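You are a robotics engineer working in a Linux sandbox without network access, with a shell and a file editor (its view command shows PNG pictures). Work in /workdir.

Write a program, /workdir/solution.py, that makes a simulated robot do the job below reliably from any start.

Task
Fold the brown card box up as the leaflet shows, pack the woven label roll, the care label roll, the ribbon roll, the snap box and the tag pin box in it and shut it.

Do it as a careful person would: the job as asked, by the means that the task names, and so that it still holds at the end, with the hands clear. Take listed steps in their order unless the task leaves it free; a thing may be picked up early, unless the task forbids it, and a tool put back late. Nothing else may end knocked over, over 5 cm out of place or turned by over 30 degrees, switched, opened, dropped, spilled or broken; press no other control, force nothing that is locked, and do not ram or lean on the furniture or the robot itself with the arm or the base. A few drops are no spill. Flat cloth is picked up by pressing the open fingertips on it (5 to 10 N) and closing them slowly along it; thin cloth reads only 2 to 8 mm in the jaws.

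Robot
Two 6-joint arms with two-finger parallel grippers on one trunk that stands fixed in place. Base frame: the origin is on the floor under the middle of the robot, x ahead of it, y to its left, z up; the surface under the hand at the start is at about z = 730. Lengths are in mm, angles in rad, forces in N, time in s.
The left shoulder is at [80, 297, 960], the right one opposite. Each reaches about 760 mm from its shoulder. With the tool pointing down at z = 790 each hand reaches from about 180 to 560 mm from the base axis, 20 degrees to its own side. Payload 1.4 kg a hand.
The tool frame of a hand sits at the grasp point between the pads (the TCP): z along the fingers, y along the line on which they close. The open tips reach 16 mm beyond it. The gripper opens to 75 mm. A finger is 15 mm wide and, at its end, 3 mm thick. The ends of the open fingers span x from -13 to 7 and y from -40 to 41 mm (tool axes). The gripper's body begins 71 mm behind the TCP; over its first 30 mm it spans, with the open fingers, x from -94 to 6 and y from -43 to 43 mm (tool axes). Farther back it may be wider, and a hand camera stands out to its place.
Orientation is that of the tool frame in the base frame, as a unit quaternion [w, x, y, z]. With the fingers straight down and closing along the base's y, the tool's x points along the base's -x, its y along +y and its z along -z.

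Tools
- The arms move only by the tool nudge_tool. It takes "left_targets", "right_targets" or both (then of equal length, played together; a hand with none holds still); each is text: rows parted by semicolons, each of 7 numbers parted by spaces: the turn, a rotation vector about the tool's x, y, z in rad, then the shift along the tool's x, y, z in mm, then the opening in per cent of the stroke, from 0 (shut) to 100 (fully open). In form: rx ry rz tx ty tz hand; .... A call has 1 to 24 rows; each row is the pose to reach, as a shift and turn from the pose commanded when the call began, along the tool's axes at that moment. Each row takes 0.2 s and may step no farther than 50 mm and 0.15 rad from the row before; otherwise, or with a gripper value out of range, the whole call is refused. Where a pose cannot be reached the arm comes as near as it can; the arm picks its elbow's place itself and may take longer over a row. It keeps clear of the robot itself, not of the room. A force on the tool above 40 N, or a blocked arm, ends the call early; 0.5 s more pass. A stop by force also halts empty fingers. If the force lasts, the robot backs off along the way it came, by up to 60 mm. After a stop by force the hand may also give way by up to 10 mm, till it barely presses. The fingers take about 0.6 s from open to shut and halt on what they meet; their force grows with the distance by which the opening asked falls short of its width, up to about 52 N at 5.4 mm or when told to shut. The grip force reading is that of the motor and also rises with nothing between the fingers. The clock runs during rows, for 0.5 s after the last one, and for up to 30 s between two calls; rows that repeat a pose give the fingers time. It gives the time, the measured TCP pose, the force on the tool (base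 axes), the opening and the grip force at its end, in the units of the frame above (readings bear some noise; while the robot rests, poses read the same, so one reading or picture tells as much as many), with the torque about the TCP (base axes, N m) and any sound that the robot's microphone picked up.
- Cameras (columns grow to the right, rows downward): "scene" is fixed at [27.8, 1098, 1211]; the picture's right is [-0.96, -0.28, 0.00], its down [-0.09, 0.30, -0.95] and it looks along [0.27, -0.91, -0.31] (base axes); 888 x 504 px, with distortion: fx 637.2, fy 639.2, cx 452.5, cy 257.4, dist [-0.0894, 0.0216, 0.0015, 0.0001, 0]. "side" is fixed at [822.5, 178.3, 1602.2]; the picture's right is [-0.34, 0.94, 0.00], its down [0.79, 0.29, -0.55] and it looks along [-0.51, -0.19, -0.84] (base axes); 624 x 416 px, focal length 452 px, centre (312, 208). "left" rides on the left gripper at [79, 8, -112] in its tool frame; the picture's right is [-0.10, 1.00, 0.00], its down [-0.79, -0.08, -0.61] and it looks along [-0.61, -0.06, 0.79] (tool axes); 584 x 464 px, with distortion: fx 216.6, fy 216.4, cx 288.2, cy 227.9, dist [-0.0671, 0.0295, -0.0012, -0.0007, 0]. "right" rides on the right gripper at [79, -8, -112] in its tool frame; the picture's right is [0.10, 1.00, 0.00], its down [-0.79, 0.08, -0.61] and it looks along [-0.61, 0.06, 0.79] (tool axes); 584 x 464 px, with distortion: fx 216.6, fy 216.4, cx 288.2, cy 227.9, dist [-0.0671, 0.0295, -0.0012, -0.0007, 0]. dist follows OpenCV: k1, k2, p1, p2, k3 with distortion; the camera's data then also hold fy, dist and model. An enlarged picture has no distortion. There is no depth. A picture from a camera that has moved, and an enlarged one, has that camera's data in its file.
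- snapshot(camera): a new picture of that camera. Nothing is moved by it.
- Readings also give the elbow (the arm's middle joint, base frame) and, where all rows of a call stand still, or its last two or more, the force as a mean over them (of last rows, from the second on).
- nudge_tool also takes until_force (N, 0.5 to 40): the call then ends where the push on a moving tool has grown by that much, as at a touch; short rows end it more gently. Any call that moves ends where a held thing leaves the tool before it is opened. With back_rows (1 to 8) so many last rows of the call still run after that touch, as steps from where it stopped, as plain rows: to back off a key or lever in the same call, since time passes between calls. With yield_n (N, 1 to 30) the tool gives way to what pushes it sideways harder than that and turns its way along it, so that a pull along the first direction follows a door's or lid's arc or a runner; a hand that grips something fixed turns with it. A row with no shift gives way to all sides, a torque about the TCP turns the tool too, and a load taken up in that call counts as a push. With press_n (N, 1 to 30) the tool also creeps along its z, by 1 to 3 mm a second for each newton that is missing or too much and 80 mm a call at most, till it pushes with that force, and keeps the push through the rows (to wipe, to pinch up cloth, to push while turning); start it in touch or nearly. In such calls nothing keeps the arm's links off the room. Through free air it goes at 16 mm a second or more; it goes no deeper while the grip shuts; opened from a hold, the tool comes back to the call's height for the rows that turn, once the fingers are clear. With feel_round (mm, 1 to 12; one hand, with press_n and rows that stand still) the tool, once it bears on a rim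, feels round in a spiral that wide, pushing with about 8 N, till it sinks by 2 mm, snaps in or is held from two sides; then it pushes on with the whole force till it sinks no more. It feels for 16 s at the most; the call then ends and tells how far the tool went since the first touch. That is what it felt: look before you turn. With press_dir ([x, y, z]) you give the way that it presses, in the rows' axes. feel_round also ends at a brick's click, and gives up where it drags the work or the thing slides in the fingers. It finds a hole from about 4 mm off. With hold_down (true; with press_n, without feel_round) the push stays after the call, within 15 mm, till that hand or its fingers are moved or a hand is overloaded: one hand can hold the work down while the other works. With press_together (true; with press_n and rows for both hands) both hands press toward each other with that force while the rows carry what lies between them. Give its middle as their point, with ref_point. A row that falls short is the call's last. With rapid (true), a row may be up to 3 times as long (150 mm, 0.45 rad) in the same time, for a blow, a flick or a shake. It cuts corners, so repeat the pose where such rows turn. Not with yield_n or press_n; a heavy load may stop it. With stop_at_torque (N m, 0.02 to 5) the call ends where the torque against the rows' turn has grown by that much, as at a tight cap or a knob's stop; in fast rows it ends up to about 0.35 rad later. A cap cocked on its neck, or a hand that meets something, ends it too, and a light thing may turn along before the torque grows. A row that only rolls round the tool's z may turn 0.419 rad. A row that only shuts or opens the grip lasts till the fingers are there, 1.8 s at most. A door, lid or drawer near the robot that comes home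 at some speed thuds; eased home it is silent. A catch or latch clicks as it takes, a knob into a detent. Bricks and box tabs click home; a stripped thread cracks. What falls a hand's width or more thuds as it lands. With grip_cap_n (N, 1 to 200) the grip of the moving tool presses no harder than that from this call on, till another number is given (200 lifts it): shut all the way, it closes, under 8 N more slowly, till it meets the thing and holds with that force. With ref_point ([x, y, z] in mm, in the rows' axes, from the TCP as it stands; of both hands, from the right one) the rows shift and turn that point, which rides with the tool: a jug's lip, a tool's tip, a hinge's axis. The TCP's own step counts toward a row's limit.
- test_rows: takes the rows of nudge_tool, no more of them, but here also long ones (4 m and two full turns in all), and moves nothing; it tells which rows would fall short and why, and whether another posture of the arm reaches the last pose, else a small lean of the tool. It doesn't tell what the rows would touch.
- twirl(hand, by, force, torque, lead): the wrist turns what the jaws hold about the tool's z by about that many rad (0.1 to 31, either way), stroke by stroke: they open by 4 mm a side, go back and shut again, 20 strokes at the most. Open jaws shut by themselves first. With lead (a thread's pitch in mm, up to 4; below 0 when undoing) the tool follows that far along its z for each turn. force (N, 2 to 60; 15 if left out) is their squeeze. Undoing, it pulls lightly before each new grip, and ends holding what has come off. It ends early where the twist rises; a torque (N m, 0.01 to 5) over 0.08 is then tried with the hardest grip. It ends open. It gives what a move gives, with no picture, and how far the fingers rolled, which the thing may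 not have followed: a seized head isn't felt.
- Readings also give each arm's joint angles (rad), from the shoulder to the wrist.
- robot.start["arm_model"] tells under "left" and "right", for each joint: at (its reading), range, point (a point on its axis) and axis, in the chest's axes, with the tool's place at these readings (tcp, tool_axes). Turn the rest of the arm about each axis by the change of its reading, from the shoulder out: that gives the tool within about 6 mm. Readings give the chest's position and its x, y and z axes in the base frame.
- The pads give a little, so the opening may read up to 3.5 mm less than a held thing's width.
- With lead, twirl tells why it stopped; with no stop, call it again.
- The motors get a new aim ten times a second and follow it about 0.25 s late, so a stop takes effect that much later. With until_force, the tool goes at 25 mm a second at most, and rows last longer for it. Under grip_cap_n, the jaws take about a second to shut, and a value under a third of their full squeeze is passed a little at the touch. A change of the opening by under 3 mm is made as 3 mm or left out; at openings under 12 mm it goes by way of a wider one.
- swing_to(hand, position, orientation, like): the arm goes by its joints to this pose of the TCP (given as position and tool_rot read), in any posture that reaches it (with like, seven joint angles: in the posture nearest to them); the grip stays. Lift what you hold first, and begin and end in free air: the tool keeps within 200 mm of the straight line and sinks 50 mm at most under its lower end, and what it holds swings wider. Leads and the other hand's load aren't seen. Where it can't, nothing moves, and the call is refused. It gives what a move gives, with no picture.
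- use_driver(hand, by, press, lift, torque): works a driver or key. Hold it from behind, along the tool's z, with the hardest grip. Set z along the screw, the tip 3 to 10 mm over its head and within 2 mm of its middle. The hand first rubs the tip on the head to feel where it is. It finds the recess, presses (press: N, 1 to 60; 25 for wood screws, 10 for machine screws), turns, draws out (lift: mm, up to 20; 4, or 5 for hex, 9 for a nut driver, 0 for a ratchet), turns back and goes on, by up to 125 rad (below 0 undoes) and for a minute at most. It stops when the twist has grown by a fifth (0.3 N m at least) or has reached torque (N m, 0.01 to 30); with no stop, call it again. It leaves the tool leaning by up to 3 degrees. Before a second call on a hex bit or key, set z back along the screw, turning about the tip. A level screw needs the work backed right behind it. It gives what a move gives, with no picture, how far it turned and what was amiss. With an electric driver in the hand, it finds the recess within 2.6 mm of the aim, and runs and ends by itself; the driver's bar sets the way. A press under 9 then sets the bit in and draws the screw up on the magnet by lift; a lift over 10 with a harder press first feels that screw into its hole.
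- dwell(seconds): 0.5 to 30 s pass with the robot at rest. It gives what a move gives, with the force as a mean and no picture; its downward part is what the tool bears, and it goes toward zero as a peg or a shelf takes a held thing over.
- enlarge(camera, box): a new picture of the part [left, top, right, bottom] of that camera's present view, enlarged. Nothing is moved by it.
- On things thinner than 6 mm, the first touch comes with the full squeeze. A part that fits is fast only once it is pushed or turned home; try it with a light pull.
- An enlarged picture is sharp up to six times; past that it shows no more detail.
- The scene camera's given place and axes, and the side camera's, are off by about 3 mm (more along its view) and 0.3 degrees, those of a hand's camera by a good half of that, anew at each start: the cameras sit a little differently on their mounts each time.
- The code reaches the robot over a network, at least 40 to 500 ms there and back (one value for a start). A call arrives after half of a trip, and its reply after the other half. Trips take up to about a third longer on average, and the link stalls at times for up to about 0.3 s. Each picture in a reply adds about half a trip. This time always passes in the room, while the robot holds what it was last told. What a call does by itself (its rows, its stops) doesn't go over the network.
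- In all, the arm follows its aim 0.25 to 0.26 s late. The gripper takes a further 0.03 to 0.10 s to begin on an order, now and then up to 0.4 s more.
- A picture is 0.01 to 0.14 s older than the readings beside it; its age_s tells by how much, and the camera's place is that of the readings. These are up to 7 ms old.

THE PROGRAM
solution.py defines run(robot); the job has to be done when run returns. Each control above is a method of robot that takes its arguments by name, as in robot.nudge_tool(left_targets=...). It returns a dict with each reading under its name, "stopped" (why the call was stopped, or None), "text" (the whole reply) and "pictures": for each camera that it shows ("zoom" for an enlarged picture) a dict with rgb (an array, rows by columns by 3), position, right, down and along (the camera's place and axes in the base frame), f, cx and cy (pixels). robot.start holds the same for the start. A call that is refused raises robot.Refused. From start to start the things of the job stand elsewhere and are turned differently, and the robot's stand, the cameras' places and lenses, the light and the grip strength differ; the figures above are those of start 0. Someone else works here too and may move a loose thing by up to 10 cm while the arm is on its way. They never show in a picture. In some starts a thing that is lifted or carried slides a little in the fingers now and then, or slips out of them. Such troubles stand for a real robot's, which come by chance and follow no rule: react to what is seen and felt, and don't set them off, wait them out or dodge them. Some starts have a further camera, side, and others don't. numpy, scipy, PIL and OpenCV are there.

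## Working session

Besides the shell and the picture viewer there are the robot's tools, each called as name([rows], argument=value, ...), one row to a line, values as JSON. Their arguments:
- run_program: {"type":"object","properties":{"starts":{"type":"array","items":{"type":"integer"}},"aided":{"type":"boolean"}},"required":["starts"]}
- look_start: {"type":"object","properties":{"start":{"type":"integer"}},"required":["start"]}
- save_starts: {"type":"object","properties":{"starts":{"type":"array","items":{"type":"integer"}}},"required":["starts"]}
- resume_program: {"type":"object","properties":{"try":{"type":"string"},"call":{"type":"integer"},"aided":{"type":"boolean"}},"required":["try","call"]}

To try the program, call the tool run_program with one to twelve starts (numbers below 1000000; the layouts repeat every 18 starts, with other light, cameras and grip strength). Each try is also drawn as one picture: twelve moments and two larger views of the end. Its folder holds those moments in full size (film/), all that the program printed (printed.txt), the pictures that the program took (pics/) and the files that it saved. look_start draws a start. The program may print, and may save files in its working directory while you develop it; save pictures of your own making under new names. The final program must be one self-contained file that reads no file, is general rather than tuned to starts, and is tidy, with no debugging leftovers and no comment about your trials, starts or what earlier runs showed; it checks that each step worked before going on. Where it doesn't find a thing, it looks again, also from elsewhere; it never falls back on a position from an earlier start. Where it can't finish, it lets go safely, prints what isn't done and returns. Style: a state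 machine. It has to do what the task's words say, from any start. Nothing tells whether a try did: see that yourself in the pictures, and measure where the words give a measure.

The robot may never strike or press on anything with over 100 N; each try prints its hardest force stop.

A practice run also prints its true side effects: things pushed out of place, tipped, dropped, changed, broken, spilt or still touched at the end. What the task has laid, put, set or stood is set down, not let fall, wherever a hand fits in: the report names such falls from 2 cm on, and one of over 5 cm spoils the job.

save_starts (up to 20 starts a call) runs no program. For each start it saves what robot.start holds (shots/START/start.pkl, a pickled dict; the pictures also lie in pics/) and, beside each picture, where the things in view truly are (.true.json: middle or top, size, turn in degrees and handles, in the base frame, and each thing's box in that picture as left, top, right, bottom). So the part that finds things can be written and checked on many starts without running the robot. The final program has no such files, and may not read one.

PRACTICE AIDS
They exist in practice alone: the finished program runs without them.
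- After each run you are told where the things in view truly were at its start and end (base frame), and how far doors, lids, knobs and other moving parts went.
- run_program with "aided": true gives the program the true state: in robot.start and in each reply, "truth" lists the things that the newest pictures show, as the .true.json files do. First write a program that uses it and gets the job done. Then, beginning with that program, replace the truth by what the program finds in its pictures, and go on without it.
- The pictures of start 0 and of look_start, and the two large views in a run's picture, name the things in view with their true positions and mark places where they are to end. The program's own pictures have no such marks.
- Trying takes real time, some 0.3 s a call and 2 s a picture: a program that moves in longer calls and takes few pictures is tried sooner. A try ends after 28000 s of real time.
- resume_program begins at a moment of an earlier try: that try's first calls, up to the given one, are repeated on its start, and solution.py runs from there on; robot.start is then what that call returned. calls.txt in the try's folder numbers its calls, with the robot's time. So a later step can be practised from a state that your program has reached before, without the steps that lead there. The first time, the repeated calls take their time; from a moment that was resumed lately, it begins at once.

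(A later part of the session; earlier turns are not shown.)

```bash
cd /workdir; cat src/1_base.py
```

```text
"""Fold the brown card box, pack the three rolls and the two small boxes in it, and shut it.

Lengths are in mm, forces in N, arm angles in rad and crease angles in degrees (0 is flat).
The arms are soft, so a push is made by commanding the joints past the pose by load over stiffness.
Folded card springs back to about 0.6 of its fold, so a crease that has to stand is overfolded.
"""
import re
from collections import Counter, namedtuple
from itertools import product
import cv2
import numpy as np
from scipy.spatial.distance import cdist
from scipy.spatial.transform import Rotation
HANDS=('left','right')
OTHER={'left':'right','right':'left'}
MIRROR={'left':-1.0,'right':1.0}
TABLE=730.0
UP=np.array([0,0,1.0])
OPEN=75.0
class Trouble(Exception):
    """A step could not go on as planned."""
class Moved(Trouble):
    """A thing is no longer where the step was planned for it."""
"§ Geometry"
def unit(v):
    v=np.asarray(v,float);return v/np.linalg.norm(v)
def wrap(angle): return (angle+np.pi)%(2*np.pi)-np.pi
def cos_sin(degrees): return np.cos(np.radians(degrees)),np.sin(np.radians(degrees))
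def rot_x(a):
    c,s=np.cos(a),np.sin(a);return np.array([[1,0,0],[0,c,-s],[0,s,c]])
def rot_y(a):
    c,s=np.cos(a),np.sin(a);return np.array([[c,0,s],[0,1,0],[-s,0,c]])
def rot_z(a):
    c,s=np.cos(a),np.sin(a);return np.array([[c,-s,0],[s,c,0],[0,0,1]])
def from_rotvec(v): return Rotation.from_rotvec(v).as_matrix()
def to_rotvec(R): return Rotation.from_matrix(R).as_rotvec()
def frame(R=np.eye(3),p=(0,0,0)):
    T=np.eye(4);T[:3,:3]=R;T[:3,3]=p;return T
def twist_frame(x): return frame(from_rotvec(x[:3]),x[3:6])
def axes_frame(y,z,p): return frame(np.stack([np.cross(y,z),y,z],1),p)
def inverse(T): return frame(T[:3,:3].T,-T[:3,:3].T@T[:3,3])
def apply(T,points): return np.asarray(points)@T[:3,:3].T+T[:3,3]
def between(A,B,t):
    turn=from_rotvec(t*to_rotvec(A[:3,:3].T@B[:3,:3]))
    return frame(A[:3,:3]@turn,A[:3,3]+t*(B[:3,3]-A[:3,3]))
def apart(A,B):
    """Distance and angle between two poses."""
    cosine=(np.trace(A[:3,:3].T@B[:3,:3])-1)/2
    return np.linalg.norm(A[:3,3]-B[:3,3]),np.arccos(np.clip(cosine,-1,1))
def raised(T,height): return frame(p=height*UP)@T
def backed(T,distance): return T@frame(p=[0,0,-distance])
def tip_of(T): return T[:3,3]+16*T[:3,2]
def tool(tip,z,x):
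    """The pose with the fingertips at tip, pointing along z, with the tool's x nearest to x."""
    z=unit(z);return axes_frame(unit(np.cross(z,x)),z,np.asarray(tip,float)-16*z)
def leaning(hand,tip,out=0,side=0,roll=0):
    """A pose at tip that leans outward and sideways (as tangents) and is rolled off the arm's plane."""
    radial=unit([tip[0]-60,tip[1]+MIRROR[hand]*300,0]);across=np.cross(UP,radial)
    return tool(tip,out*radial+side*across-UP,-np.cos(roll)*radial-np.sin(roll)*across)
"§ Arm model"
JOINT_LOW=np.array([-2.583,-1.536,0.035,-1.536,0.035,-2.059])
JOINT_HIGH=np.array([3.019,2.059,3.054,1.536,3.107,2.059])
STIFFNESS=np.array([80,80,80,10,10,10.0])
FRICTION=np.array([7.3,6.5,6.5,14,13.5,13])/1000
LOAD_FRICTION=np.array([2.3,2.3,2.4,10,12,10])/1000
BIAS=np.array([0,-2,-4.5,0,1,1])/1000
SAG=np.array([0,8,0,25,25,10])/1000
UPPER_ARM,FOREARM,WRIST=264.0,252.24,74.0
FLANGE=np.array([44,0,166.3])
def arm_chain(hand,q):
    """The tool's pose, and a point and the direction of each joint axis."""
    m=MIRROR[hand];base=np.array([60,-m*300,960.0]);swing=rot_z(m*q[0])
    shoulder=base+swing@[20,0,0]
    elbow=shoulder+swing@rot_y(q[1])@[0,0,UPPER_ARM]
    cuff=elbow+swing@rot_y(q[1]+q[2]-0.24)@[0,0,FOREARM]
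    pitched=swing@rot_y(q[1]+q[2]+q[3]);wrist=cuff+pitched@[0,0,WRIST]
    R=pitched@rot_x(m*(q[4]-np.pi/2))@rot_z(m*q[5])
    axes=[m*UP,swing[:,1],swing[:,1],swing[:,1],m*pitched[:,0],m*R[:,2]]
    return frame(R,wrist+R@FLANGE),np.array([base,shoulder,elbow,cuff,wrist,wrist]),np.array(axes)
def forward(hand,q): return arm_chain(hand,q)[0]
def solve_arm(hand,T):
    """Joint angles for a tool pose, or None if it is out of reach."""
    m=MIRROR[hand];wrist=T[:3,3]-T[:3,:3]@FLANGE-[60,-m*300,960.0]
    yaw=np.arctan2(wrist[1],wrist[0]);R=rot_z(-yaw)@T[:3,:3]
    pitch=(np.arctan2(R[0,2],R[2,2])+np.pi/4)%(2*np.pi)-np.pi/4
    tilt=-np.arcsin(np.clip(R[1,2],-1,1));rest=rot_x(-tilt)@rot_y(-pitch)@R
    out=np.hypot(wrist[0],wrist[1])-20-WRIST*np.sin(pitch);up=wrist[2]-WRIST*np.cos(pitch)
    cosine=(out**2+up**2-UPPER_ARM**2-FOREARM**2)/(2*UPPER_ARM*FOREARM)
    if abs(cosine)>1: return None
    elbow=np.arccos(cosine)
    lift=np.arctan2(out,up)-np.arctan2(FOREARM*np.sin(elbow),UPPER_ARM+FOREARM*cosine)
    roll=np.arctan2(rest[1,0],rest[0,0])
    return np.array([m*yaw,lift,elbow+0.24,pitch-lift-elbow-0.24,np.pi/2+m*tilt,m*roll])
def joint_margin(q): return -9 if q is None else min((q-JOINT_LOW).min(),(JOINT_HIGH-q).min())
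def point_jacobian(hand,q,point):
    _,points,axes=arm_chain(hand,q);return np.cross(axes,point-points).T
def compliance(hand,q,point):
    """How far a point of the hand gives way, in mm per newton."""
    J=point_jacobian(hand,q,point);return J/STIFFNESS@J.T/1000
def load_torques(hand,q,wrench):
    T,points,axes=arm_chain(hand,q)
    return np.cross(axes,T[:3,3]-points)@wrench[:3]/1000+axes@wrench[3:]
def weight_torques(hand,q):
    T,points,axes=arm_chain(hand,q);torques=np.zeros(6)
    centres=[*((points[1:4]+points[2:5])/2),apply(T,[-30,0,-105])]
    for centre,mass,n in zip(centres,(1.3,1.0,0.45,0.9),(2,3,4,6)):
        torques[:n]+=(np.cross(centre-points[:n],-9.81*mass*UP)*axes[:n]).sum(1)/1000
    return torques
def read_pose(reply,hand):
    return frame(Rotation.from_quat(np.roll(reply[hand+'_tool_rot'],-1)).as_matrix(),reply[hand+'_position'])
"§ The box and its contents"
"# The box's frame lies in the middle of its floor: x towards the right side, y towards the lid."
Panel=namedtuple('Panel','parent pivot axis outline')
def mirrored(outline): return [(-x,y) for x,y in outline[::-1]]
def symmetric(half): return half+mirrored(half)
SIDE=[(96.5,-63.5),(141.7,-63.5),(141.7,63.5),(96.5,63.5)]
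FRONT_EAR=[(99.5,-63.3),(99.5,-122),(129.5,-122),(139.7,-102),(139.7,-63.3)]
BACK_EAR=[(139.7,63.3),(139.7,95),(129.5,115.5),(99.5,115.5),(99.5,63.3)]
WING=[(92.5,117.7),(99,118.5),(107,124),(115,133),(122,144),(129,158),(129,213.5),(92.5,227.7)]
INNER_HALF=[(35,-162),(37.5,-165),(69,-165),(71,-162),(91,-162),(93.5,-118.2)]
PANELS={
 'floor':Panel(None,None,None,symmetric([(96.5,-66.5),(96.5,66.5)])),
 'right side':Panel('floor',(96.5,0),(0,-1),SIDE),'left side':Panel('floor',(-96.5,0),(0,1),mirrored(SIDE)),
 'right front ear':Panel('right side',(0,-63.3),(-1,0),FRONT_EAR),'left front ear':Panel('left side',(0,-63.3),(-1,0),mirrored(FRONT_EAR)),
 'right back ear':Panel('right side',(0,63.3),(1,0),BACK_EAR),'left back ear':Panel('left side',(0,63.3),(1,0),mirrored(BACK_EAR)),
 'front':Panel('floor',(0,-66.5),(-1,0),symmetric([(98,-111.5),(98,-72),(96.5,-66.5)])),
 'top':Panel('front',(0,-111.5),(-1,0),symmetric([(93.5,-118.2),(93.5,-111.5)])),
 'inner':Panel('top',(0,-118.2),(-1,0),symmetric(INNER_HALF)),
 'back':Panel('floor',(0,66.5),(1,0),symmetric([(96.5,66.5),(96.5,111.6)])),
 'lid':Panel('back',(0,111.6),(1,0),symmetric([(92.5,111.6),(92.5,234.6)])),
 'right wing':Panel('lid',(92.5,0),(0,-1),WING),'left wing':Panel('lid',(-92.5,0),(0,1),mirrored(WING)),
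 'flap':Panel('lid',(0,234.6),(1,0),symmetric([(87,234.6),(75.5,271.3)])),
}
NAMES=list(PANELS)
CREASES=NAMES[1:]
SIDES=('right side','left side')
EARS=('right front ear','left front ear','right back ear','left back ear')
WINGS=('right wing','left wing')
FRONT_WALL=('front','top','inner')
COVER=('back','lid','flap')+WINGS
HALF_CARD=1.5
"# A roll's size is its diameter twice; slot is the item's place in the box's frame."
Item=namedtuple('Item','size height is_round colour slot')
ITEMS={'woven label roll':Item((46,46),18,True,'black',(-56,24)),'care label roll':Item((46,46),20,True,'white',(56,24)),'ribbon roll':Item((42,42),17,True,'red',(0,26)),
 'snap box':Item((52,36),20,False,'blue',(38,-27)),'tag pin box':Item((52,36),20,False,'green',(-38,-27))}
def carried_by(name):
    """Indices of a panel and of all panels that hang on it."""
    children=[n for n in CREASES if PANELS[n].parent==name]
    return [NAMES.index(name)]+[i for child in children for i in carried_by(child)]
CARRIED={name:carried_by(name) for name in NAMES}
def outline_of(name,z=0.0):
    return np.array([(x,y,z) for x,y in PANELS[name].outline])
def panel_frames(angles):
    """For each panel, the map from the flat blank to the folded box."""
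    frames={'floor':np.eye(4)}
    for name in CREASES:
        parent,pivot,axis,_=PANELS[name];pivot=np.array([*pivot,0.0]);angle=np.radians(angles.get(name,0))
        R=rot_x(axis[0]*angle) if axis[0] else rot_y(axis[1]*angle)
        frames[name]=frames[parent]@frame(R,pivot-R@pivot)
    return frames
def fold_points(frames,panels,points):
    T=np.array([frames[name] for name in NAMES])[panels]
    return np.einsum('nij,nj->ni',T[:,:3,:3],points)+T[:,:3,3]
def box_frame(pose): return frame(rot_z(pose[2]),[pose[0],pose[1],TABLE+HALF_CARD])
def sample_rims(step=5.0):
    """Points round every panel: the panel's index, the point, the rim's direction and its normal."""
    rows=[]
    for index,name in enumerate(NAMES):
        corners=outline_of(name);following=np.roll(corners,-1,0);sense=np.sign(np.cross(corners,following)[:,2].sum())
        for a,b in zip(corners,following):
            length=np.linalg.norm(b-a);along=(b-a)/length;n=int(round(length/step))
            rows+=[[index,*(a+(i+0.5)/n*(b-a)),*along,*(sense*np.cross(along,UP))] for i in range(n)]
    rows=np.array(rows);return rows[:,0].astype(int),rows[:,1:4],rows[:,4:7],rows[:,7:10]
def sample_faces(step=12.0):
    """Points all over every panel: the panel's index and the point."""
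    rows=[]
    for index,name in enumerate(NAMES):
        corners=np.float32(PANELS[name].outline)
        ticks=[np.linspace(a,b,int((b-a)/step)+2) for a,b in zip(corners.min(0),corners.max(0))]
        rows+=[[index,*p,0] for p in product(*ticks) if cv2.pointPolygonTest(corners,p,True)>-1]
    rows=np.array(rows,float);return rows[:,0].astype(int),rows[:,1:]
RIM_PANEL,RIM_POINT,RIM_ALONG,RIM_NORMAL=sample_rims()
FACE_PANEL,FACE_POINT=sample_faces()
def item_outline(name,grow=0.0):
    """The item's outline about its middle, at the height of its underside."""
    item=ITEMS[name];half=np.array(item.size)/2+grow
    if item.is_round: corners=np.c_[cos_sin(np.arange(0,360,15))]
    else: corners=np.array([(1,1),(-1,1),(-1,-1),(1,-1)])
    return np.c_[corners*half,np.zeros(len(corners))]
def item_distance(name,place,points):
    """Signed distance of points from an item whose underside is centred on the frame place."""
    item=ITEMS[name];local=apply(inverse(place),points)
    if item.is_round: side=np.hypot(local[...,0],local[...,1])-item.size[0]/2
    else:
        over=np.abs(local[...,:2])-np.array(item.size)/2
        side=np.linalg.norm(np.maximum(over,0),axis=-1)+np.minimum(over.max(-1),0)
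    return np.maximum(side,local[...,2]-item.height)
```

```bash
cd /workdir; cat src/2_pictures.py src/3_finding.py
```

```text
"§ Pictures"
def sample(image,pixels,outside=0):
    pixels=np.asarray(pixels,np.float32);grid=pixels.reshape(len(pixels),-1,2)
    values=cv2.remap(image,grid[...,0].copy(),grid[...,1].copy(),cv2.INTER_LINEAR,borderValue=outside)
    return values.reshape(pixels.shape[:-1])
def ramp(values,low,high): return np.clip((values-low)/(high-low),0,1)
def camera_frame(shot):
    u,_,v=np.linalg.svd(np.stack([shot['right'],shot['down'],shot['along']],1))
    return frame(u@v,shot['position'])
class Picture:
    """One picture with its lens, its reported camera pose and maps of its colours."""
    def __init__(self,camera,shot):
        self.camera=camera;self.reported=camera_frame(shot);self.joints=None
        self.focal=np.array([shot['f'],shot.get('fy',shot['f'])]);self.centre=np.array([shot['cx'],shot['cy']])
        self.distortion=shot.get('dist',[0]*5)
        rgb=cv2.GaussianBlur(np.float32(shot['rgb']),(0,0),0.7)+2
        value=rgb.mean(2);self.shape=value.shape;self.light=np.log(value)
        red=np.log(rgb[...,0]/rgb[...,1]);yellow=np.log(rgb[...,1]/rgb[...,2])
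        grey=self.grey_point(red,yellow,value);self.red=red-grey[0];self.yellow=yellow-grey[1]
        brown=(self.red*0.165+self.yellow*0.255)/0.0923;off_brown=(self.red*0.255-self.yellow*0.165)/0.304
        self.card=np.float32(ramp(brown,0,1)*np.exp(-(off_brown/0.11)**4)*ramp(brown,2.4,1.9))
        is_card=self.card>0.8;usual=np.median(value[is_card] if is_card.sum()>200 else value)
        dark=np.uint8((value<0.62*usual)&(self.card<0.5))
        dark=cv2.morphologyEx(dark,cv2.MORPH_OPEN,np.ones((5,5),np.uint8))
        self.free=np.float32(1-cv2.dilate(dark,np.ones((7,7),np.uint8)))
    @staticmethod
    def grey_point(red,yellow,value):
        """The colour cast: the commonest nearly grey colour."""
        lit=(value>70)&(value<245)
        counts,reds,yellows=np.histogram2d(red[lit][::3],yellow[lit][::3],bins=50,range=[[-0.25,0.25]]*2)
        i,j=np.unravel_index(cv2.GaussianBlur(counts,(0,0),1.5).argmax(),counts.shape)
        return float(reds[i]+0.005),float(yellows[j]+0.005)
    def project(self,points):
        depth=np.maximum(points[...,2],1e-3);x=points[...,0]/depth;y=points[...,1]/depth
        k1,k2,p1,p2,k3=self.distortion;r2=np.minimum(x*x+y*y,9);gain=1+r2*(k1+r2*(k2+r2*k3))
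        u=x*gain+2*p1*x*y+p2*(r2+2*x*x);v=y*gain+p1*(r2+2*y*y)+2*p2*x*y
        return np.stack([u,v],-1)*self.focal+self.centre
    def sees(self,points,pixels):
        ahead=(points[...,2]>20)&(np.hypot(points[...,0],points[...,1])<2.3*points[...,2])
        return ahead&(pixels>3).all(-1)&(pixels<np.array(self.shape[::-1])-4).all(-1)
    def plan_view(self,camera,corner,shape,step,z):
        """Where a level grid falls in the picture (rows along y, columns along x), and what is in view."""
        x,y=np.meshgrid(corner[0]+step*np.arange(shape[1]),corner[1]+step*np.arange(shape[0]))
        points=apply(inverse(camera),np.stack([x,y,np.full(x.shape,z)],-1));pixels=self.project(points)
        seen=self.sees(points,pixels);pixels[~seen]=-9
        return pixels,seen
    def fill(self,mask,corners,value=1):
        """Paint a polygon that is given in the camera's frame."""
        kept=[]
        for a,b in zip(corners,np.roll(corners,-1,0)):
            if a[2]>=15: kept.append(a)
            if (a[2]>=15)!=(b[2]>=15): kept.append(a+(b-a)*(15-a[2])/(b[2]-a[2]))
        if len(kept)<3: return
        edge=np.linspace(kept,np.roll(kept,-1,0),10,endpoint=False,axis=1).reshape(-1,3)
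        pixels=np.clip(self.project(edge),-4000,4000)
        cv2.fillPoly(mask,[np.int32((pixels*8).round())],value,shift=3)
    def box_mask(self,view,frames,panels=NAMES):
        mask=np.zeros(self.shape,np.uint8)
        for name,z in product(panels,(-HALF_CARD,HALF_CARD)): self.fill(mask,apply(view@frames[name],outline_of(name,z)))
        return np.float32(mask)
    def rims(self,view,frames):
        """The rims of all panels as seen: point on the blank, pixel, outward normal, weight, in view."""
        def seen_at(points): return apply(view,fold_points(frames,RIM_PANEL,points))
        middle=seen_at(RIM_POINT);pixels=self.project(middle)
        along=self.project(seen_at(RIM_POINT+RIM_ALONG))-pixels;scale=np.linalg.norm(along,axis=1)+1e-9
        normals=np.c_[along[:,1],-along[:,0]]/scale[:,None]
        def outward(offset): return np.where(((self.project(seen_at(RIM_POINT+offset))-pixels)*normals).sum(1)<0,-1,1)
        normals*=outward(RIM_NORMAL)[:,None]
        points=RIM_POINT+np.outer(outward(HALF_CARD*UP),HALF_CARD*UP);pixels=self.project(seen_at(points))
        return points,pixels,normals,np.clip(scale*1.25,0.2,1),self.sees(middle,pixels)
    def silhouette(self,view,angles):
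        """Those rim points that stand out against the background."""
        frames=panel_frames(angles);points,pixels,normals,weights,seen=self.rims(view,frames)
        beyond=pixels[:,None]+normals[:,None]*np.array([[2.5],[4],[6]])
        seen&=sample(self.box_mask(view,frames),beyond).max(1)<0.3
        return RIM_PANEL[seen],points[seen],pixels[seen],normals[seen],weights[seen]
    def card_edges(self,pixels,normals,reach):
        """Search along the normals for the end of the card: offsets, which were found, which are unhidden."""
        n=8;offsets=np.arange(-reach-n/2,reach+n/2+0.01,0.5);lines=pixels[:,None]+normals[:,None]*offsets[:,None]
        half=np.linspace(0.4,1,n);kernel=np.float32([[*half,0,*-half[::-1]]])/np.float32(half.sum())
        free=cv2.erode(sample(self.free,lines),np.ones((1,2*n+1),np.uint8))[:,n:-n]>0.9
        drop=cv2.filter2D(sample(self.card,lines),-1,kernel)[:,n:-n]*free;offsets=offsets[n:-n]
        best=(drop*(1-0.3*(offsets/reach)**2)).argmax(1);inner=np.clip(best,1,len(offsets)-2);rows=np.arange(len(best))
        before,peak,after=(drop[rows,inner+i] for i in(-1,0,1))
        shift=np.clip(0.5*(before-after)/np.minimum(before-2*peak+after,-1e-6),-1,1)
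        return offsets[inner]+0.5*shift,(peak>0.4)&(best==inner),free[:,len(offsets)//2]
"§ The estimate of the box and of the robot's own errors"
class Belief:
    """A Gaussian estimate of the arms' errors, the cameras' errors, the box's pose and its creases."""
    def __init__(self,start):
        blocks={'stand':[0.004,0.015,0.004,2,2,3],'scene':[0.005]*3+[3]*3,'box':[100,100,1],'lift':[0.002,0.002,0.3],'creases':[0.3]*len(CREASES)}
        for hand in HANDS:
            blocks['offset '+hand]=[0.012,0.015,0.015,0.03,0.035,0.025]
            blocks['mount '+hand]=[0.003]*3+[1.5]*3
            blocks['slack '+hand]=[0.002]*3+[0.005]*3
        ends=np.cumsum([len(block) for block in blocks.values()])
        self.index=dict(zip(blocks,np.split(np.arange(ends[-1]),ends[:-1])))
        self.index.update(zip(CREASES,self.index['creases'][:,None]))
        self.prior=np.concatenate(list(blocks.values()));self.mean=np.zeros(ends[-1]);self.cov=np.diag(self.prior**2)
        self.mount={hand:inverse(read_pose(start,hand))@camera_frame(start['pictures'][hand]) for hand in HANDS}
    def expect(self,block,value,spread):
        i=self.index[block];self.mean[i]=value;self.cov[i,:]=0;self.cov[:,i]=0;self.cov[i,i]=np.square(spread)
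    def loosen(self,block,spread):
        i=self.index[block];self.cov[i,i]+=np.square(spread)
    def part(self,block,x=None): return (self.mean if x is None else x)[self.index[block]]
    def angle(self,name): return self.part(name)[0]
    def angles(self,x=None): return dict(zip(CREASES,self.part('creases',x)))
    def box(self,x=None): return box_frame(self.part('box',x))
    def crease(self,name,changes=()):
        """A crease's frame: x outward along the parent panel, y along the crease, z off the parent's face."""
        parent,pivot,axis,_=PANELS[name];axis=np.array([*axis,0.0]);outward=np.cross(UP,axis)
        corners=outline_of(name);ends=corners[np.abs((corners-[*pivot,0])@outward)<0.1]
        return self.box()@panel_frames({**self.angles(),**dict(changes)})[parent]@axes_frame(-axis,UP,ends.mean(0))
    def standing(self,changes=(),skip=()):
        """Points on those parts of the box that rise above the table."""
        points=fold_points(panel_frames({**self.angles(),**dict(changes)}),FACE_PANEL,FACE_POINT)
        kept=(points[:,2]>6)&~np.isin(FACE_PANEL,[NAMES.index(name) for name in skip])
        return apply(self.box(),points[kept])
    def stand(self,x=None):
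        chest=frame(p=[60,0,960]);return chest@twist_frame(self.part('stand',x))@inverse(chest)
    def joint_error(self,hand,q,x=None):
        T,points,axes=arm_chain(hand,q);centre=(points[4]+T[:3,3])/2
        return self.part('offset '+hand,x)+SAG*(np.cross(centre-points,-UP)*axes).sum(1)/300
    def true_pose(self,hand,q,x=None,slack=0):
        return self.stand(x)@forward(hand,q+self.joint_error(hand,q,x)+slack)
    def motor_angles(self,hand,T):
        q=solve_arm(hand,inverse(self.stand())@T)
        return None if q is None else q-self.joint_error(hand,q)
    def picture(self,camera,shot):
        picture=Picture(camera,shot)
        if camera in HANDS:
            picture.joints=solve_arm(camera,picture.reported@inverse(self.mount[camera]))
            self.expect('slack '+camera,0,self.part('slack '+camera,self.prior))
        return picture
    def camera(self,picture,x=None):
        name=picture.camera
        if picture.joints is None: return picture.reported@twist_frame(self.part('scene',x))
        hand=self.true_pose(name,picture.joints,x,self.part('slack '+name,x))
        return hand@self.mount[name]@twist_frame(self.part('mount '+name,x))
    def view(self,picture,x=None):
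        """The box's frame as the picture's camera sees it."""
        roll,pitch,lift=self.part('lift',x)
        return inverse(self.camera(picture,x))@self.box(x)@twist_frame([roll,pitch,0,0,0,lift])
    def linearise(self,picture,x,panels,points,normals):
        """The pixels of some rim points, and how they move along their normals with the state."""
        view=self.view(picture,x);frames=panel_frames(self.angles(x))
        folded=fold_points(frames,panels,points);seen=apply(view,folded);pixels=picture.project(seen)
        slope=np.stack([((picture.project(seen+0.05*e)-pixels)*normals).sum(1)/0.05 for e in np.eye(3)],1)
        twist_slope=np.c_[np.cross(seen,slope),slope];J=np.zeros((len(panels),len(x)));name=picture.camera
        blocks=['scene'] if picture.joints is None else ['stand','offset '+name,'mount '+name,'slack '+name]
        for i in np.concatenate([self.index[block] for block in blocks+['box','lift']]):
            nudged=x.copy();nudged[i]+=1e-5;D=self.view(picture,nudged)@inverse(view)
            J[:,i]=twist_slope@np.r_[D[2,1],D[0,2],D[1,0],D[:3,3]]/1e-5
        for crease in CREASES:
            moved=np.isin(panels,CARRIED[crease]);T=frames[crease];panel=PANELS[crease]
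            swing=np.cross(T[:3,:3]@[*panel.axis,0],folded[moved]-apply(T,[*panel.pivot,0]))
            J[moved,self.index[crease][0]]=np.radians((swing*(slope[moved]@view[:3,:3])).sum(1))
        return pixels,J
    def fit(self,pictures,reaches=(20,13,8,5,4,3),least=0.55):
        """Fit the box's outline. The result is kept if that share of it matches; the share is returned."""
        x=self.mean.copy();prior=np.linalg.inv(self.cov)
        for reach in reaches:
            matches=[];unhidden=0
            for picture in pictures:
                panels,points,pixels,normals,weights=picture.silhouette(self.view(picture,x),self.angles(x))
                if len(panels)<6: continue
                offsets,found,free=picture.card_edges(pixels,normals,reach);unhidden+=free.sum()
                targets=pixels+normals*offsets[:,None]
                if found.sum()>3: matches.append((picture,*(a[found] for a in(panels,points,normals,targets,weights))))
            for width in(max(0.8,reach/2.5),max(0.8,reach/4.5)):
                information=prior.copy();gradient=prior@(x-self.mean);matched=0
                for picture,panels,points,normals,targets,weights in matches:
                    pixels,J=self.linearise(picture,x,panels,points,normals);miss=((pixels-targets)*normals).sum(1)
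                    trust=weights/(1+(miss/width)**2)**2/(4*width**2)
                    information+=J.T@(J*trust[:,None]);gradient+=J.T@(trust*miss);matched+=(np.abs(miss)<1.5).sum()
                x=x-np.linalg.solve(information,gradient)
        share=matched/max(unhidden,50)
        if share>=least:
            cov=np.linalg.inv(information);self.mean,self.cov=x,(cov+cov.T)/2
        return share
    def locate(self,pictures,turn=np.pi):
        """Search the table for the box's outline, turned by up to turn. Returns its pose and the fit."""
        step,corner,shape,half=4,np.array([-180,-760]),(380,300),80
        pose=self.part('box');frames=panel_frames(self.angles());layers=[]
        for picture in pictures:
            camera=self.camera(picture);pixels,_=picture.plan_view(camera,corner,shape,step,TABLE)
            eye=apply(inverse(self.box()),camera[:3,3]);shadow=np.zeros((2*half+1,)*2,np.uint8)
            for name in NAMES:
                points=apply(frames[name],outline_of(name));stretch=eye[2]/np.maximum(eye[2]-points[:,2:],30)
                cv2.fillPoly(shadow,[np.int32((eye+(points-eye)*stretch)[:,:2]/step+half+0.5)],1)
            template=2.0*shadow-cv2.dilate(shadow,np.ones((11,11),np.uint8))
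            layers.append((sample((2*picture.card-1)*picture.free,pixels),np.float32(template)))
        best=(-np.inf,pose)
        for yaw in pose[2]+np.arange(-turn,turn+0.01,0.05):
            M=cv2.getRotationMatrix2D((half,half),-np.degrees(yaw),1)
            score=sum(cv2.matchTemplate(seen,cv2.warpAffine(template,M,template.shape),cv2.TM_CCORR) for seen,template in layers)
            _,peak,_,at=cv2.minMaxLoc(score)
            if peak>best[0]: best=(peak,np.r_[corner+step*(np.array(at)+half),yaw])
        return best[1],best[0]/sum(np.abs(template).sum() for _,template in layers)
"§ Finding the items"
def colour_map(picture,colour):
    """How much each pixel looks like the body of an item of that colour."""
    red,yellow=picture.red,picture.yellow
    if colour=='red': return np.clip(red-np.abs(yellow),0,1.3)
    if colour=='blue': return ramp(-yellow,0.05,0.35)*ramp(-red,0.02,0.2)
    if colour=='green': return ramp(-red,0.05,0.35)*ramp(yellow,0.0,0.15)
    return picture.light if colour=='white' else -picture.light
def ring_mean(layer,inner,outer,sector=None):
    y,x=np.mgrid[-outer:outer+1,-outer:outer+1];ring=(np.hypot(x,y)>=inner)&(np.hypot(x,y)<=outer)
    if sector is not None: ring&=np.abs(wrap(np.arctan2(y,x)-sector*np.pi/3))<np.pi/6
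    return cv2.filter2D(layer,-1,np.float32(ring/ring.sum()))
def roll_response(colour,layer,tint):
    """How well a roll is centred on each pixel of a plan view at 1 mm a pixel; 1 is a sure match."""
    sectors=range(6)
    if colour=='white':
        steps=np.sort([ring_mean(layer,17,21,s)-ring_mean(layer,25,29,s) for s in sectors],0)
        core=ring_mean(layer,8,10);groove=np.minimum(ring_mean(layer,0,4),ring_mean(layer,13,16))-core
        rough=np.sqrt(np.maximum(ring_mean(layer**2,13,20)-ring_mean(layer,13,20)**2,0))
        plain=ramp(rough,0.16,0.08)*ramp(ring_mean(tint,12,20),0.25,0.15)
        return np.sqrt(np.maximum(steps[1]+steps[2],0)*np.maximum(groove+0.005,0)/0.015)*plain
    body=np.min([ring_mean(layer,12,19,s) for s in sectors],0);response=body-ring_mean(layer,0,8)
    if colour=='red': return response/0.35*ramp(body,0.35,0.6)
    surround=np.sort([ring_mean(layer,27,31,s) for s in sectors],0)[1]
    return response/0.6*ramp(body-surround,0.1,0.4)*ramp(ring_mean(tint,12,19),0.6,0.4)
def match_carton(name,layer,slant):
    """Match a small box's label, rim and sides in a plan view. Returns the score, the pixel and the turn."""
    half=45;best=(0,None,0)
    def paint(corners):
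        mask=np.zeros((2*half+1,)*2,np.uint8)
        return np.float32(cv2.fillConvexPoly(mask,cv2.convexHull(np.int32((corners[:,:2]+half)*8)),1,shift=3))
    for offsets in(np.arange(0,180,9),np.arange(-6,7,1.5)):
        for yaw in best[2]+np.radians(offsets):
            top,label=(item_outline(name,grow)@rot_z(yaw).T for grow in(0,-3.5))
            template=cv2.GaussianBlur(paint(np.r_[top,top+slant])-paint(label),(0,0),1.2)
            _,peak,_,at=cv2.minMaxLoc(cv2.matchTemplate(layer,template,cv2.TM_CCOEFF_NORMED))
            if peak>best[0]: best=(peak,np.array(at)+half,yaw)
    return best[0]/0.6,best[1],best[2]
def find_item(name,picture,camera,middle,half,z):
    """Look for an item standing at height z within half (x, y) of middle. Returns a score and its place."""
    item=ITEMS[name];top=z+item.height;edge=36
    colour=np.float32(colour_map(picture,item.colour))
    def plan(middle,half):
        corner=np.round(middle[:2])-half
        return corner,*picture.plan_view(camera,corner,(2*half[1]+1,2*half[0]+1),1,top)
    corner,pixels,seen=plan(middle,np.array(half)+edge);layer=sample(colour,pixels)
    if item.is_round:
        tint=sample(np.float32(np.hypot(picture.red,picture.yellow)),pixels)
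        response=roll_response(item.colour,layer,tint)*(ring_mean(np.float32(seen),0,24)>0.97)
        _,score,_,at=cv2.minMaxLoc(cv2.GaussianBlur(response,(0,0),1.5)[edge:-edge,edge:-edge])
        return score,frame(p=[*(corner+at+edge),z])
    _,amount,_,at=cv2.minMaxLoc(ring_mean(layer,0,34)[edge:-edge,edge:-edge])
    if amount<0.04: return 0,None
    middle=corner+at+edge;corner,pixels,seen=plan(middle,np.array([75,75]))
    slant=(camera[:3,3]-[*middle,top])*item.height/(camera[2,3]-z)
    score,at,yaw=match_carton(name,sample(colour,pixels),slant)
    if at is None or not seen[at[1]-28:at[1]+29,at[0]-28:at[0]+29].all(): return 0,None
    return score,frame(rot_z(yaw),[*(corner+at),z])
```

```bash
cd /workdir; cat src/4_rig.py src/5_cell.py
```

```text
"§ Moving the soft arms"
class Step(namedtuple('Step','pose width force point',defaults=(None,None,None))):
    """A tool pose with the jaws' opening, and the force that the hand is to put on a point."""
    def wrench(self):
        if self.force is None: return np.zeros(6)
        point=tip_of(self.pose) if self.point is None else self.point
        return np.r_[self.force,np.cross((point-self.pose[:3,3])/1000,self.force)]
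    def adding(self,force): return self._replace(force=force+(0 if self.force is None else self.force))
    def slack(self): return self._replace(force=None)
    def up(self,height): return Step(raised(self.pose,height),self.width)
    def back(self,distance): return Step(backed(self.pose,distance),self.width)
Row=namedtuple('Row','q wrench width')
def rows_text(origin,poses,widths):
    rows=[]
    for T,width in zip(poses,widths):
        D=inverse(origin)@T;percent=np.clip(100*width/OPEN,0,100)
        rows.append(' '.join(f'{v:.5f}' for v in(*to_rotvec(D[:3,:3]),*D[:3,3],percent)))
    return '; '.join(rows)
def split_long_rows(last,targets):
    """Cut each hand's (pose, width) targets into rows that are short enough, keeping the hands in step."""
    rows={hand:[] for hand in targets};last=dict(last)
    for together in zip(*targets.values()):
        spans=np.array([apart(last[hand],T) for hand,(T,_) in zip(targets,together)])
        n=int((spans/[49,0.147]).max())+1
        for hand,(T,width) in zip(targets,together):
            rows[hand]+=[(between(last[hand],T,(i+1)/n),width) for i in range(n)];last[hand]=T
    return rows
class Rig:
    """Both arms. It keeps account of what was commanded, as all motion is relative to that."""
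    def __init__(self,robot):
        self.robot=robot;self.reply=robot.start;self.belief=Belief(robot.start)
        self.commanded={hand:read_pose(self.reply,hand) for hand in HANDS}
        self.wanted={hand:Row(self.joints(hand),np.zeros(6),OPEN) for hand in HANDS}
        self.heading={hand:np.zeros(6) for hand in HANDS}
        self.adrift=set();self.clicks=0
    def call(self,name,**arguments):
        try: reply=getattr(self.robot,name)(**arguments)
        except self.robot.Refused as refusal: raise Trouble(f'{name} was refused: {refusal}') from refusal
        if 'left_position' in reply: self.reply=reply
        self.clicks+=sum(line.count('click') for line in re.findall('heard:.*',reply['text']))
        return reply
    def snapshot(self,camera):
        return self.belief.picture(camera,self.call('snapshot',camera=camera)['pictures'][camera])
    def joints(self,hand):
        fine=solve_arm(hand,read_pose(self.reply,hand));coarse=np.delete(self.reply[hand+'_joint angles'],2)
        return fine if fine is not None and np.abs(fine-coarse).max()<0.004 else coarse
    def opening(self,hand): return self.reply[hand+'_gripper_width']
    def pose(self,hand): return self.belief.true_pose(hand,self.joints(hand))
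    def aim(self,hand): return self.belief.true_pose(hand,self.wanted[hand].q)
    def reached(self,hand,step):
        """Where the step's point of contact has really got to."""
        return apply(self.pose(hand)@inverse(step.pose),tip_of(step.pose) if step.point is None else step.point)
    def command_for(self,hand,row,most):
        """The pose to command so that the arm, with its friction, bears the row's load at the row's angles."""
        torques=load_torques(hand,row.q,row.wrench);torques*=min(1,most/max(1e-9,np.abs(torques/STIFFNESS).max()))
        friction=FRICTION+LOAD_FRICTION*np.abs(torques-weight_torques(hand,row.q))
        q=row.q+friction*self.heading[hand]+BIAS+torques/STIFFNESS
        return forward(hand,np.clip(q,JOINT_LOW+0.002,JOINT_HIGH-0.002))
    def take_stock(self):
        """After a stop both hands are commanded to where they are."""
        self.adrift=set(HANDS)
        for hand in HANDS:
            self.commanded[hand]=read_pose(self.reply,hand);self.heading[hand]=np.zeros(6)
            self.wanted[hand]=Row(self.joints(hand),np.zeros(6),self.wanted[hand].width)
    def send(self,targets,carrying=False,**options):
        """Play (pose, width) targets. Card that slips from the jaws is no trouble; a carried item is."""
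        rows=split_long_rows(self.commanded,targets)
        while left:=len(next(iter(rows.values()))):
            n=-(-left//-(-left//24))
            texts={hand+'_targets':rows_text(self.commanded[hand],*zip(*rows[hand][:n])) for hand in rows}
            reply=self.call('nudge_tool',**texts,**options)
            if reply['stopped'] and(carrying or 'left the tool' not in reply['text']):
                self.take_stock();raise Trouble(f"stopped: {reply['stopped']}")
            if reply['stopped']:
                n=int(re.search(r'in row (\d+)',reply['text'])[1])-1
                rest={hand:rows.get(hand,[(self.commanded[hand],self.wanted[hand].width)]*left)[n:] for hand in HANDS}
                self.commanded={hand:read_pose(reply,hand) for hand in HANDS};self.adrift=set(HANDS)
                rows=split_long_rows(self.commanded,rest);continue
            self.commanded.update({hand:rows[hand][n-1][0] for hand in rows})
            self.check_reach(reply,rows);rows={hand:rows[hand][n:] for hand in rows}
    def check_reach(self,reply,hands):
        misses=[float(mm) for mm in re.findall(r'short by ([\d.]+) mm',reply['text'])]
        if misses: self.adrift|=set(hands)
        if misses and max(misses)>14:
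            for hand in hands:
                self.wanted[hand]=self.wanted[hand]._replace(q=self.joints(hand))
                self.commanded[hand]=self.command_for(hand,self.wanted[hand],0.17)
            raise Trouble('a pose was out of reach')
    def realign(self):
        """Give hands whose commanded pose is in doubt an absolute one. They must be in free air."""
        for hand in sorted(self.adrift):
            q=self.wanted[hand].q;T=forward(hand,q);turn=np.roll(Rotation.from_matrix(T[:3,:3]).as_quat(),1)
            self.adrift.discard(hand)
            self.call('swing_to',hand=hand,position=T[:3,3].tolist(),orientation=turn.tolist(),like=np.insert(q,2,0).tolist())
            self.commanded[hand]=T;self.heading[hand]=np.zeros(6)
    def play(self,paths,hold=0,**options):
        """Play each hand's rows together, and keep the last for hold more rows."""
        n=max(len(path) for path in paths.values())+hold;targets={hand:[] for hand in paths}
        for hand,path in paths.items():
            for i,row in enumerate(path+path[-1:]*(n-len(path))):
                self.heading[hand]=np.clip(self.heading[hand]+(row.q-self.wanted[hand].q)/0.003,-1,1)
                self.wanted[hand]=row
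                targets[hand].append((self.command_for(hand,row,0.17 if i==n-1 else 0.26),row.width))
        self.send(targets,**options)
    def line(self,hand,steps,speed=80,turn=0.6):
        """Rows that go straight from step to step."""
        rows=[];start=self.aim(hand);_,load,width=self.wanted[hand]
        for step in steps:
            width=width if step.width is None else step.width;change=step.wrench()-load;distance,angle=apart(start,step.pose)
            n=int(max(5*distance/speed,5*angle/turn,np.linalg.norm(change)/7)-1e-4)+1
            for t in np.arange(1,n+1)/n:
                q=self.belief.motor_angles(hand,between(start,step.pose,t))
                if joint_margin(q)<0: raise Trouble(f'the {hand} hand cannot reach {step.pose[:3,3].round()}')
                rows.append(Row(q,load+t*change,width))
            start,load=step.pose,load+change
        return rows
    def move(self,hand,steps,speed=80,turn=0.6,hold=0,**options):
        self.play({hand:self.line(hand,steps,speed,turn)},hold,**options)
    def move_both(self,steps,speed=80,hold=0,**options):
        self.play({hand:self.line(hand,steps[hand],speed) for hand in steps},hold,**options)
    def stay(self,hand,rows,**options): self.play({hand:[self.wanted[hand]]*rows},**options)
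"§ Placing the arms"
"# An arm is a set of balls (x, y, z, radius in the tool's frame): two fingers, the gripper with its camera, the wrist and the forearm. GUARDS are the radii that keep one arm's command clear of the other's."
FINGER_BALLS=np.array([(0,0,11,5),(-3,1,0,9),(-8,2,-14,12),(-8,4,-32,14),(-30,4,-28,13),(-8,8,-48,17),(-40,8,-48,18),(-72,8,-52,17)],float)
PALM_BALLS=np.array([(x,y,-70,20) for x in(-78,-55,-32,-8) for y in(-24,0,24)]+[(-44,0,z,30) for z in(-100,-120,-140,-166,-185)]+[(88,0,-122,18)]+[(x,0,-122,8) for x in(0,18,36,54,70)],float)
RADII=np.r_[FINGER_BALLS[:,3],FINGER_BALLS[:,3],PALM_BALLS[:,3],[30]*3,[32]*3,25,[32]*9]
GUARDS=RADII+np.r_[[-10]*16,[-5]*3,[-14]*10,-8,2,2,5,-8,[-3]*5,0,0,6,0,3,1,7,[0]*9]
BULK=~np.isin(np.arange(len(RADII)),np.r_[0:5,8:13])
PARKED={hand:solve_arm(hand,tool([290,-MIRROR[hand]*330,960],-UP,[-1,0,0])) for hand in HANDS}
PRESS=22
Option=namedtuple('Option','value slack hand choice balls commanded')
def arm_balls(hand,q,width):
    T,points,axes=arm_chain(hand,q);elbow,cuff,wrist=points[2:5];inward=MIRROR[hand]*axes[4]
    finger=FINGER_BALLS[:,:3]+[0,width/2,0]
    return np.vstack([apply(T,np.r_[finger,finger*[1,-1,1],PALM_BALLS[:,:3]]),wrist-np.outer([30,45,65],inward),cuff+np.outer([0,-20,20],axes[3]),(cuff+wrist)/2-40*inward,elbow+np.outer(np.linspace(0,0.9,9),cuff-elbow)])
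def trunk_gap(balls): return(np.maximum(balls[...,0]-170,balls[...,2]-875)-RADII).min()
def arm_gap(one,other,radii=RADII):
    n=len(radii);distances=cdist(np.reshape(one,(-1,3)),np.reshape(other,(-1,3)))
    return(distances.reshape(-1,n,len(other),n).min((0,2))-radii[:,None]-radii).min()
def joint_path(hand,stations,width):
    rows=[]
    for a,b in zip(stations,stations[1:]):
        distance,angle=apart(forward(hand,a),forward(hand,b))
        n=int(max(np.abs(b-a).max()/0.13,distance/42,angle/0.13))+1
        rows+=[Row(q,np.zeros(6),width) for q in np.linspace(a,b,n+1)[1:]]
    return rows
def pressing(pose,force=PRESS): return Step(pose,0,-force*UP)
class Cell(Rig):
    """The arms with what is known of the work place: the table's bounds, the box and the items."""
    def __init__(self,robot):
        super().__init__(robot)
        self.near_edge=250.0;self.far_bound=800.0;self.right_bound=-470.0
        self.items={};self.variety=0;self.random=np.random.default_rng(0)
    def obstacles(self,changes=(),skip=()):
        """Points on the standing card and on the items' tops."""
        tops=[apply(raised(place,ITEMS[name].height),np.linspace(rim,np.roll(rim,-1,0),1 if ITEMS[name].is_round else 4,endpoint=False).reshape(-1,3)) for name,place in self.items.items() if name not in skip for rim in[item_outline(name)]]
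        return np.vstack([self.belief.standing(changes,[name for name in skip if name in PANELS]),*tops])
    def room_gap(self,balls):
        behind=self.far_bound-balls[...,0]-RADII;beside=balls[...,1]-self.right_bound-RADII
        return min(behind.min(),beside.min(),trunk_gap(balls)-5)
    def rate(self,hand,steps,obstacles=()):
        """The least slack, in about mm, over some steps, and the arm's balls as they are and as commanded."""
        slack=25;balls=[];commanded=[]
        for step in steps:
            q=self.belief.motor_angles(hand,step.pose);margin=joint_margin(q)
            if margin<0.03: return -99,None,None
            arm=arm_balls(hand,q,step.width);balls.append(arm);commanded.append(arm)
            slack=min(slack,(margin-0.05)*100,(q[2]-0.5)*60,self.room_gap(arm),(arm[:,2]-RADII-TABLE)[BULK].min()-3)
            if step.force is not None:
                give=load_torques(hand,q,step.wrench())/STIFFNESS;commanded[-1]=arm_balls(hand,q+give,step.width)
                slack=min(slack,joint_margin(q+give)*100,trunk_gap(commanded[-1]),(0.27-np.abs(give).max())*300)
            if len(obstacles): slack=min(slack,1.5*(cdist(arm[BULK],obstacles).min(1)-RADII[BULK]).min())
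        return slack,np.array(balls),np.array(commanded)
    def options(self,choices,steps_of,cost_of,obstacles,hands=HANDS,alone=0):
        """Each hand's feasible choices, best first. The other hand is away during the first alone steps."""
        options=[]
        for choice in choices:
            steps=steps_of(choice)
            for hand in hands:
                slack,balls,commanded=self.rate(hand,steps,obstacles)
                if slack>-12:
                    value=slack+min(slack-4,0)-cost_of(choice)-self.variety*self.random.random()
                    options.append(Option(value,slack,hand,choice,balls[alone:],commanded[alone:]))
        return sorted(options,key=lambda option:-option.value)
    def holders(self,spots,obstacles,counter=np.zeros(3),z=HALF_CARD,sides=(-0.25,0,0.25,0.5),cost_of=lambda spot:0):
        """Options for pressing the box down with shut fingers at one of some spots, as (pose, cost)."""
        def steps_of(choice):
            press=pressing(choice[0]);return[press,press.adding(counter),press.up(65)]
        tips=[(apply(self.belief.box(),[*spot,z]),cost_of(spot)) for spot in spots];options=[]
        for hand in HANDS:
            choices=[(leaning(hand,tip,out,MIRROR[hand]*side,roll),cost+8*out+8*abs(side)+abs(roll)) for(tip,cost),out,side,roll in product(tips,(0,0.25,0.5),sides,(-1.3,-0.65,0,0.65,1.3)) if tip[0]>self.near_edge+10]
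            options+=self.options(choices,steps_of,lambda choice:choice[1],obstacles,[hand])
        return sorted(options,key=lambda option:-option.value)
    @staticmethod
    def best(options):
        if not options: raise Trouble('no hand can get there')
        return options[0]
    @staticmethod
    def team(workers,helpers):
        """The best worker and helper that keep clear of each other."""
        best=(-np.inf,)
        for worker in workers[:12]:
            for helper in helpers:
                value=worker.value+0.5*helper.value
                if value<=best[0]: break
                if helper.hand==worker.hand: continue
                gap=min(arm_gap(worker.balls,helper.balls)+4,arm_gap(worker.commanded,helper.commanded,GUARDS))
                value-=0.5*max(0,32-gap)+3*max(0,22-gap)
                if gap>10 and value>best[0]: best=(value,worker,helper,gap)
        if len(best)==1: raise Trouble('the hands cannot get there together')
        return best[1:]
    def route_gap(self,paths,obstacles):
        """The least clearance on the way when the hands play these paths together."""
        n=max(map(len,paths.values()));balls={};gap=np.inf
        for hand in HANDS:
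            path=paths.get(hand,[self.wanted[hand]]);path=path+path[-1:]*(n-len(path))
            balls[hand]=arm=np.array([arm_balls(hand,row.q,row.width) for row in path])
            if hand in paths and n>2:
                way=arm[:-1];gap=min(gap,self.room_gap(way)+7,(way[...,2]-RADII).min()-TABLE-15)
                if len(obstacles): gap=min(gap,(cdist(way.reshape(-1,3),obstacles).min(1).reshape(n-1,-1)-RADII).min())
        return min(gap,*(arm_gap([a],[b])-15 for a,b in zip(*balls.values())))
    def routes(self,hand,goal):
        start=self.wanted[hand].q;end=PARKED[hand] if goal is None else self.belief.motor_angles(hand,goal.pose)
        if joint_margin(end)<0: raise Trouble(f'the {hand} hand cannot reach {goal.pose[:3,3].round()}')
        ways=[[]]
        for height in(840,900,970):
            lifted=[solve_arm(hand,raised(T,max(0,height-T[2,3]))) for T in(forward(hand,start),forward(hand,end))]
            ways.append([q for q in lifted if joint_margin(q)>0])
        ways+=[[PARKED[hand]],ways[-1][:1]+[PARKED[hand]]+ways[-1][1:]]
        width=self.wanted[hand].width if goal is None else goal.width
        return[joint_path(hand,[start,*way,end],width) for way in ways]
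    def travel(self,goals):
        """Take hands through free air to their goal steps; None stands for the parking place."""
        self.realign();obstacles=self.obstacles();routes=[self.routes(hand,goal) for hand,goal in goals.items()];best=(-np.inf,None)
        for paths in sorted(product(*routes),key=lambda paths:max(map(len,paths))):
            for waiting in[None]+list(goals)*(len(goals)>1):
                plan=dict(zip(goals,paths))
                if waiting: plan[waiting]=[self.wanted[waiting]]*(len(plan[OTHER[waiting]])*2//3)+plan[waiting]
                gap=self.route_gap(plan,obstacles)
                if gap>6: return self.play(plan)
                if gap>best[0]: best=(gap,plan)
        self.play(best[1])
    def let_go(self,hand,height=65):
        """Take a pressing hand's load off, and lift it."""
        pose=self.aim(hand);self.move(hand,[Step(pose,None,-2*UP),Step(raised(pose,8)),Step(raised(pose,height))])
    def braced(self,hand,steps,hold_down,share=0.7,speed=80,hold=0,**options):
        """Move one hand while the other one holds the box down and meets a share of its level push."""
        path=self.line(hand,steps,speed);q=self.belief.motor_angles(OTHER[hand],hold_down.pose)
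        brace=[Row(q,hold_down.adding(-share*row.wrench[:3]*[1,1,0]).wrench(),0) for row in path]
        self.play({hand:path,OTHER[hand]:brace},hold,**options)
    def follow(self,hand,stages,tolerance,most,tries=3,speed=40):
        """Go through stages of steps, correcting the push by how far the hand lags after each stage."""
        extra=np.zeros(3)
        def corrected(step):
            force=step.force+extra;level=force[:2]*min(1,most/max(np.hypot(*force[:2]),1e-6))
            return step._replace(force=np.r_[level,np.clip(force[2],-24,10)])
        for stage in stages:
            goal=stage[-1];is_last=stage is stages[-1]
            for attempt in range(tries if is_last else 2):
                self.move(hand,[corrected(step) for step in(stage[-1:] if attempt else stage)],speed)
                lag=goal.point-self.reached(hand,goal);give=compliance(hand,self.joints(hand),goal.point)
                extra=corrected(goal).force-goal.force+0.8*np.linalg.solve(give,np.clip(lag,-18,18))
                if np.linalg.norm(lag)<(tolerance if is_last else 9): break
    "§ Keeping track of the box"
    def settle_on(self,pictures,turn=0.6):
        """Fit the box in fresh pictures, searching the whole table if it is not where it was."""
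        belief=self.belief;belief.loosen('box',[3,3,0.02]);belief.expect('lift',0,belief.part('lift',belief.prior))
        if belief.fit(pictures,least=0.7)>=0.7: return True
        before=belief.mean.copy(),belief.cov.copy()
        for guess in(belief.locate(pictures,turn)[0],belief.part('box')):
            belief.expect('box',guess,[12,12,0.07])
            if belief.fit(pictures,(26,18,12,8,5,4,3))>=0.55: return True
        belief.mean,belief.cov=before
        return False
    def look(self,*hands):
        """Check the box's pose with hovering hands' cameras just before they go down."""
        before=self.belief.box();self.play({hand:[self.wanted[hand]] for hand in hands})
        if not self.settle_on([self.snapshot(hand) for hand in hands]): raise Trouble('the box does not look as expected')
        distance,angle=apart(before,self.belief.box())
        if distance>14 or angle>0.08: raise Moved('the box has moved')
    def approach(self,hand,first,hold_down=None,height=60):
        """Hover over a first step and over the spot to hold down, and look. Returns that spot, corrected."""
        before=self.belief.box();helper=None if hold_down is None else hold_down.up(65)
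        self.travel({hand:first.up(height),OTHER[hand]:helper});self.look(hand)
        return hold_down and hold_down._replace(pose=self.belief.box()@inverse(before)@hold_down.pose)
    def descend(self,hand,steps,hold_down,counter=np.zeros(3)):
        """The worker goes to its steps while the helper comes down and presses."""
        down=[hold_down.up(3),hold_down.slack(),hold_down.adding(counter)]
        self.move_both({hand:steps,OTHER[hand]:down},75,hold=1)
    def watch(self,middle,height=300):
        """Pictures by both hands from above a point."""
        height=max(height,self.obstacles()[:,2].max(initial=0)-TABLE+165);goals={}
        for hand in HANDS:
            x,y=np.clip(middle[0],330,450),np.clip(middle[1],-150,150)-MIRROR[hand]*125
            goals[hand]=Step(tool([x+38,y,TABLE+height-134],[-0.1,0,-1],[-1,0,0]),0)
        self.travel(goals);self.play({hand:[self.wanted[hand]] for hand in HANDS})
        return[self.snapshot(hand) for hand in HANDS]
    def observe(self,*creases):
        """Look at the box from above and measure some creases."""
        belief=self.belief;spot=np.mean([belief.crease(name)[:3,3] for name in creases]+[belief.box()[:3,3]],0)
        for height in(300,350):
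            pictures=self.watch(spot,height)
            if self.measure(pictures,creases): return pictures
        raise Trouble('the box was not recognised')
    def measure(self,pictures,creases):
        return self.settle_on(pictures)
```

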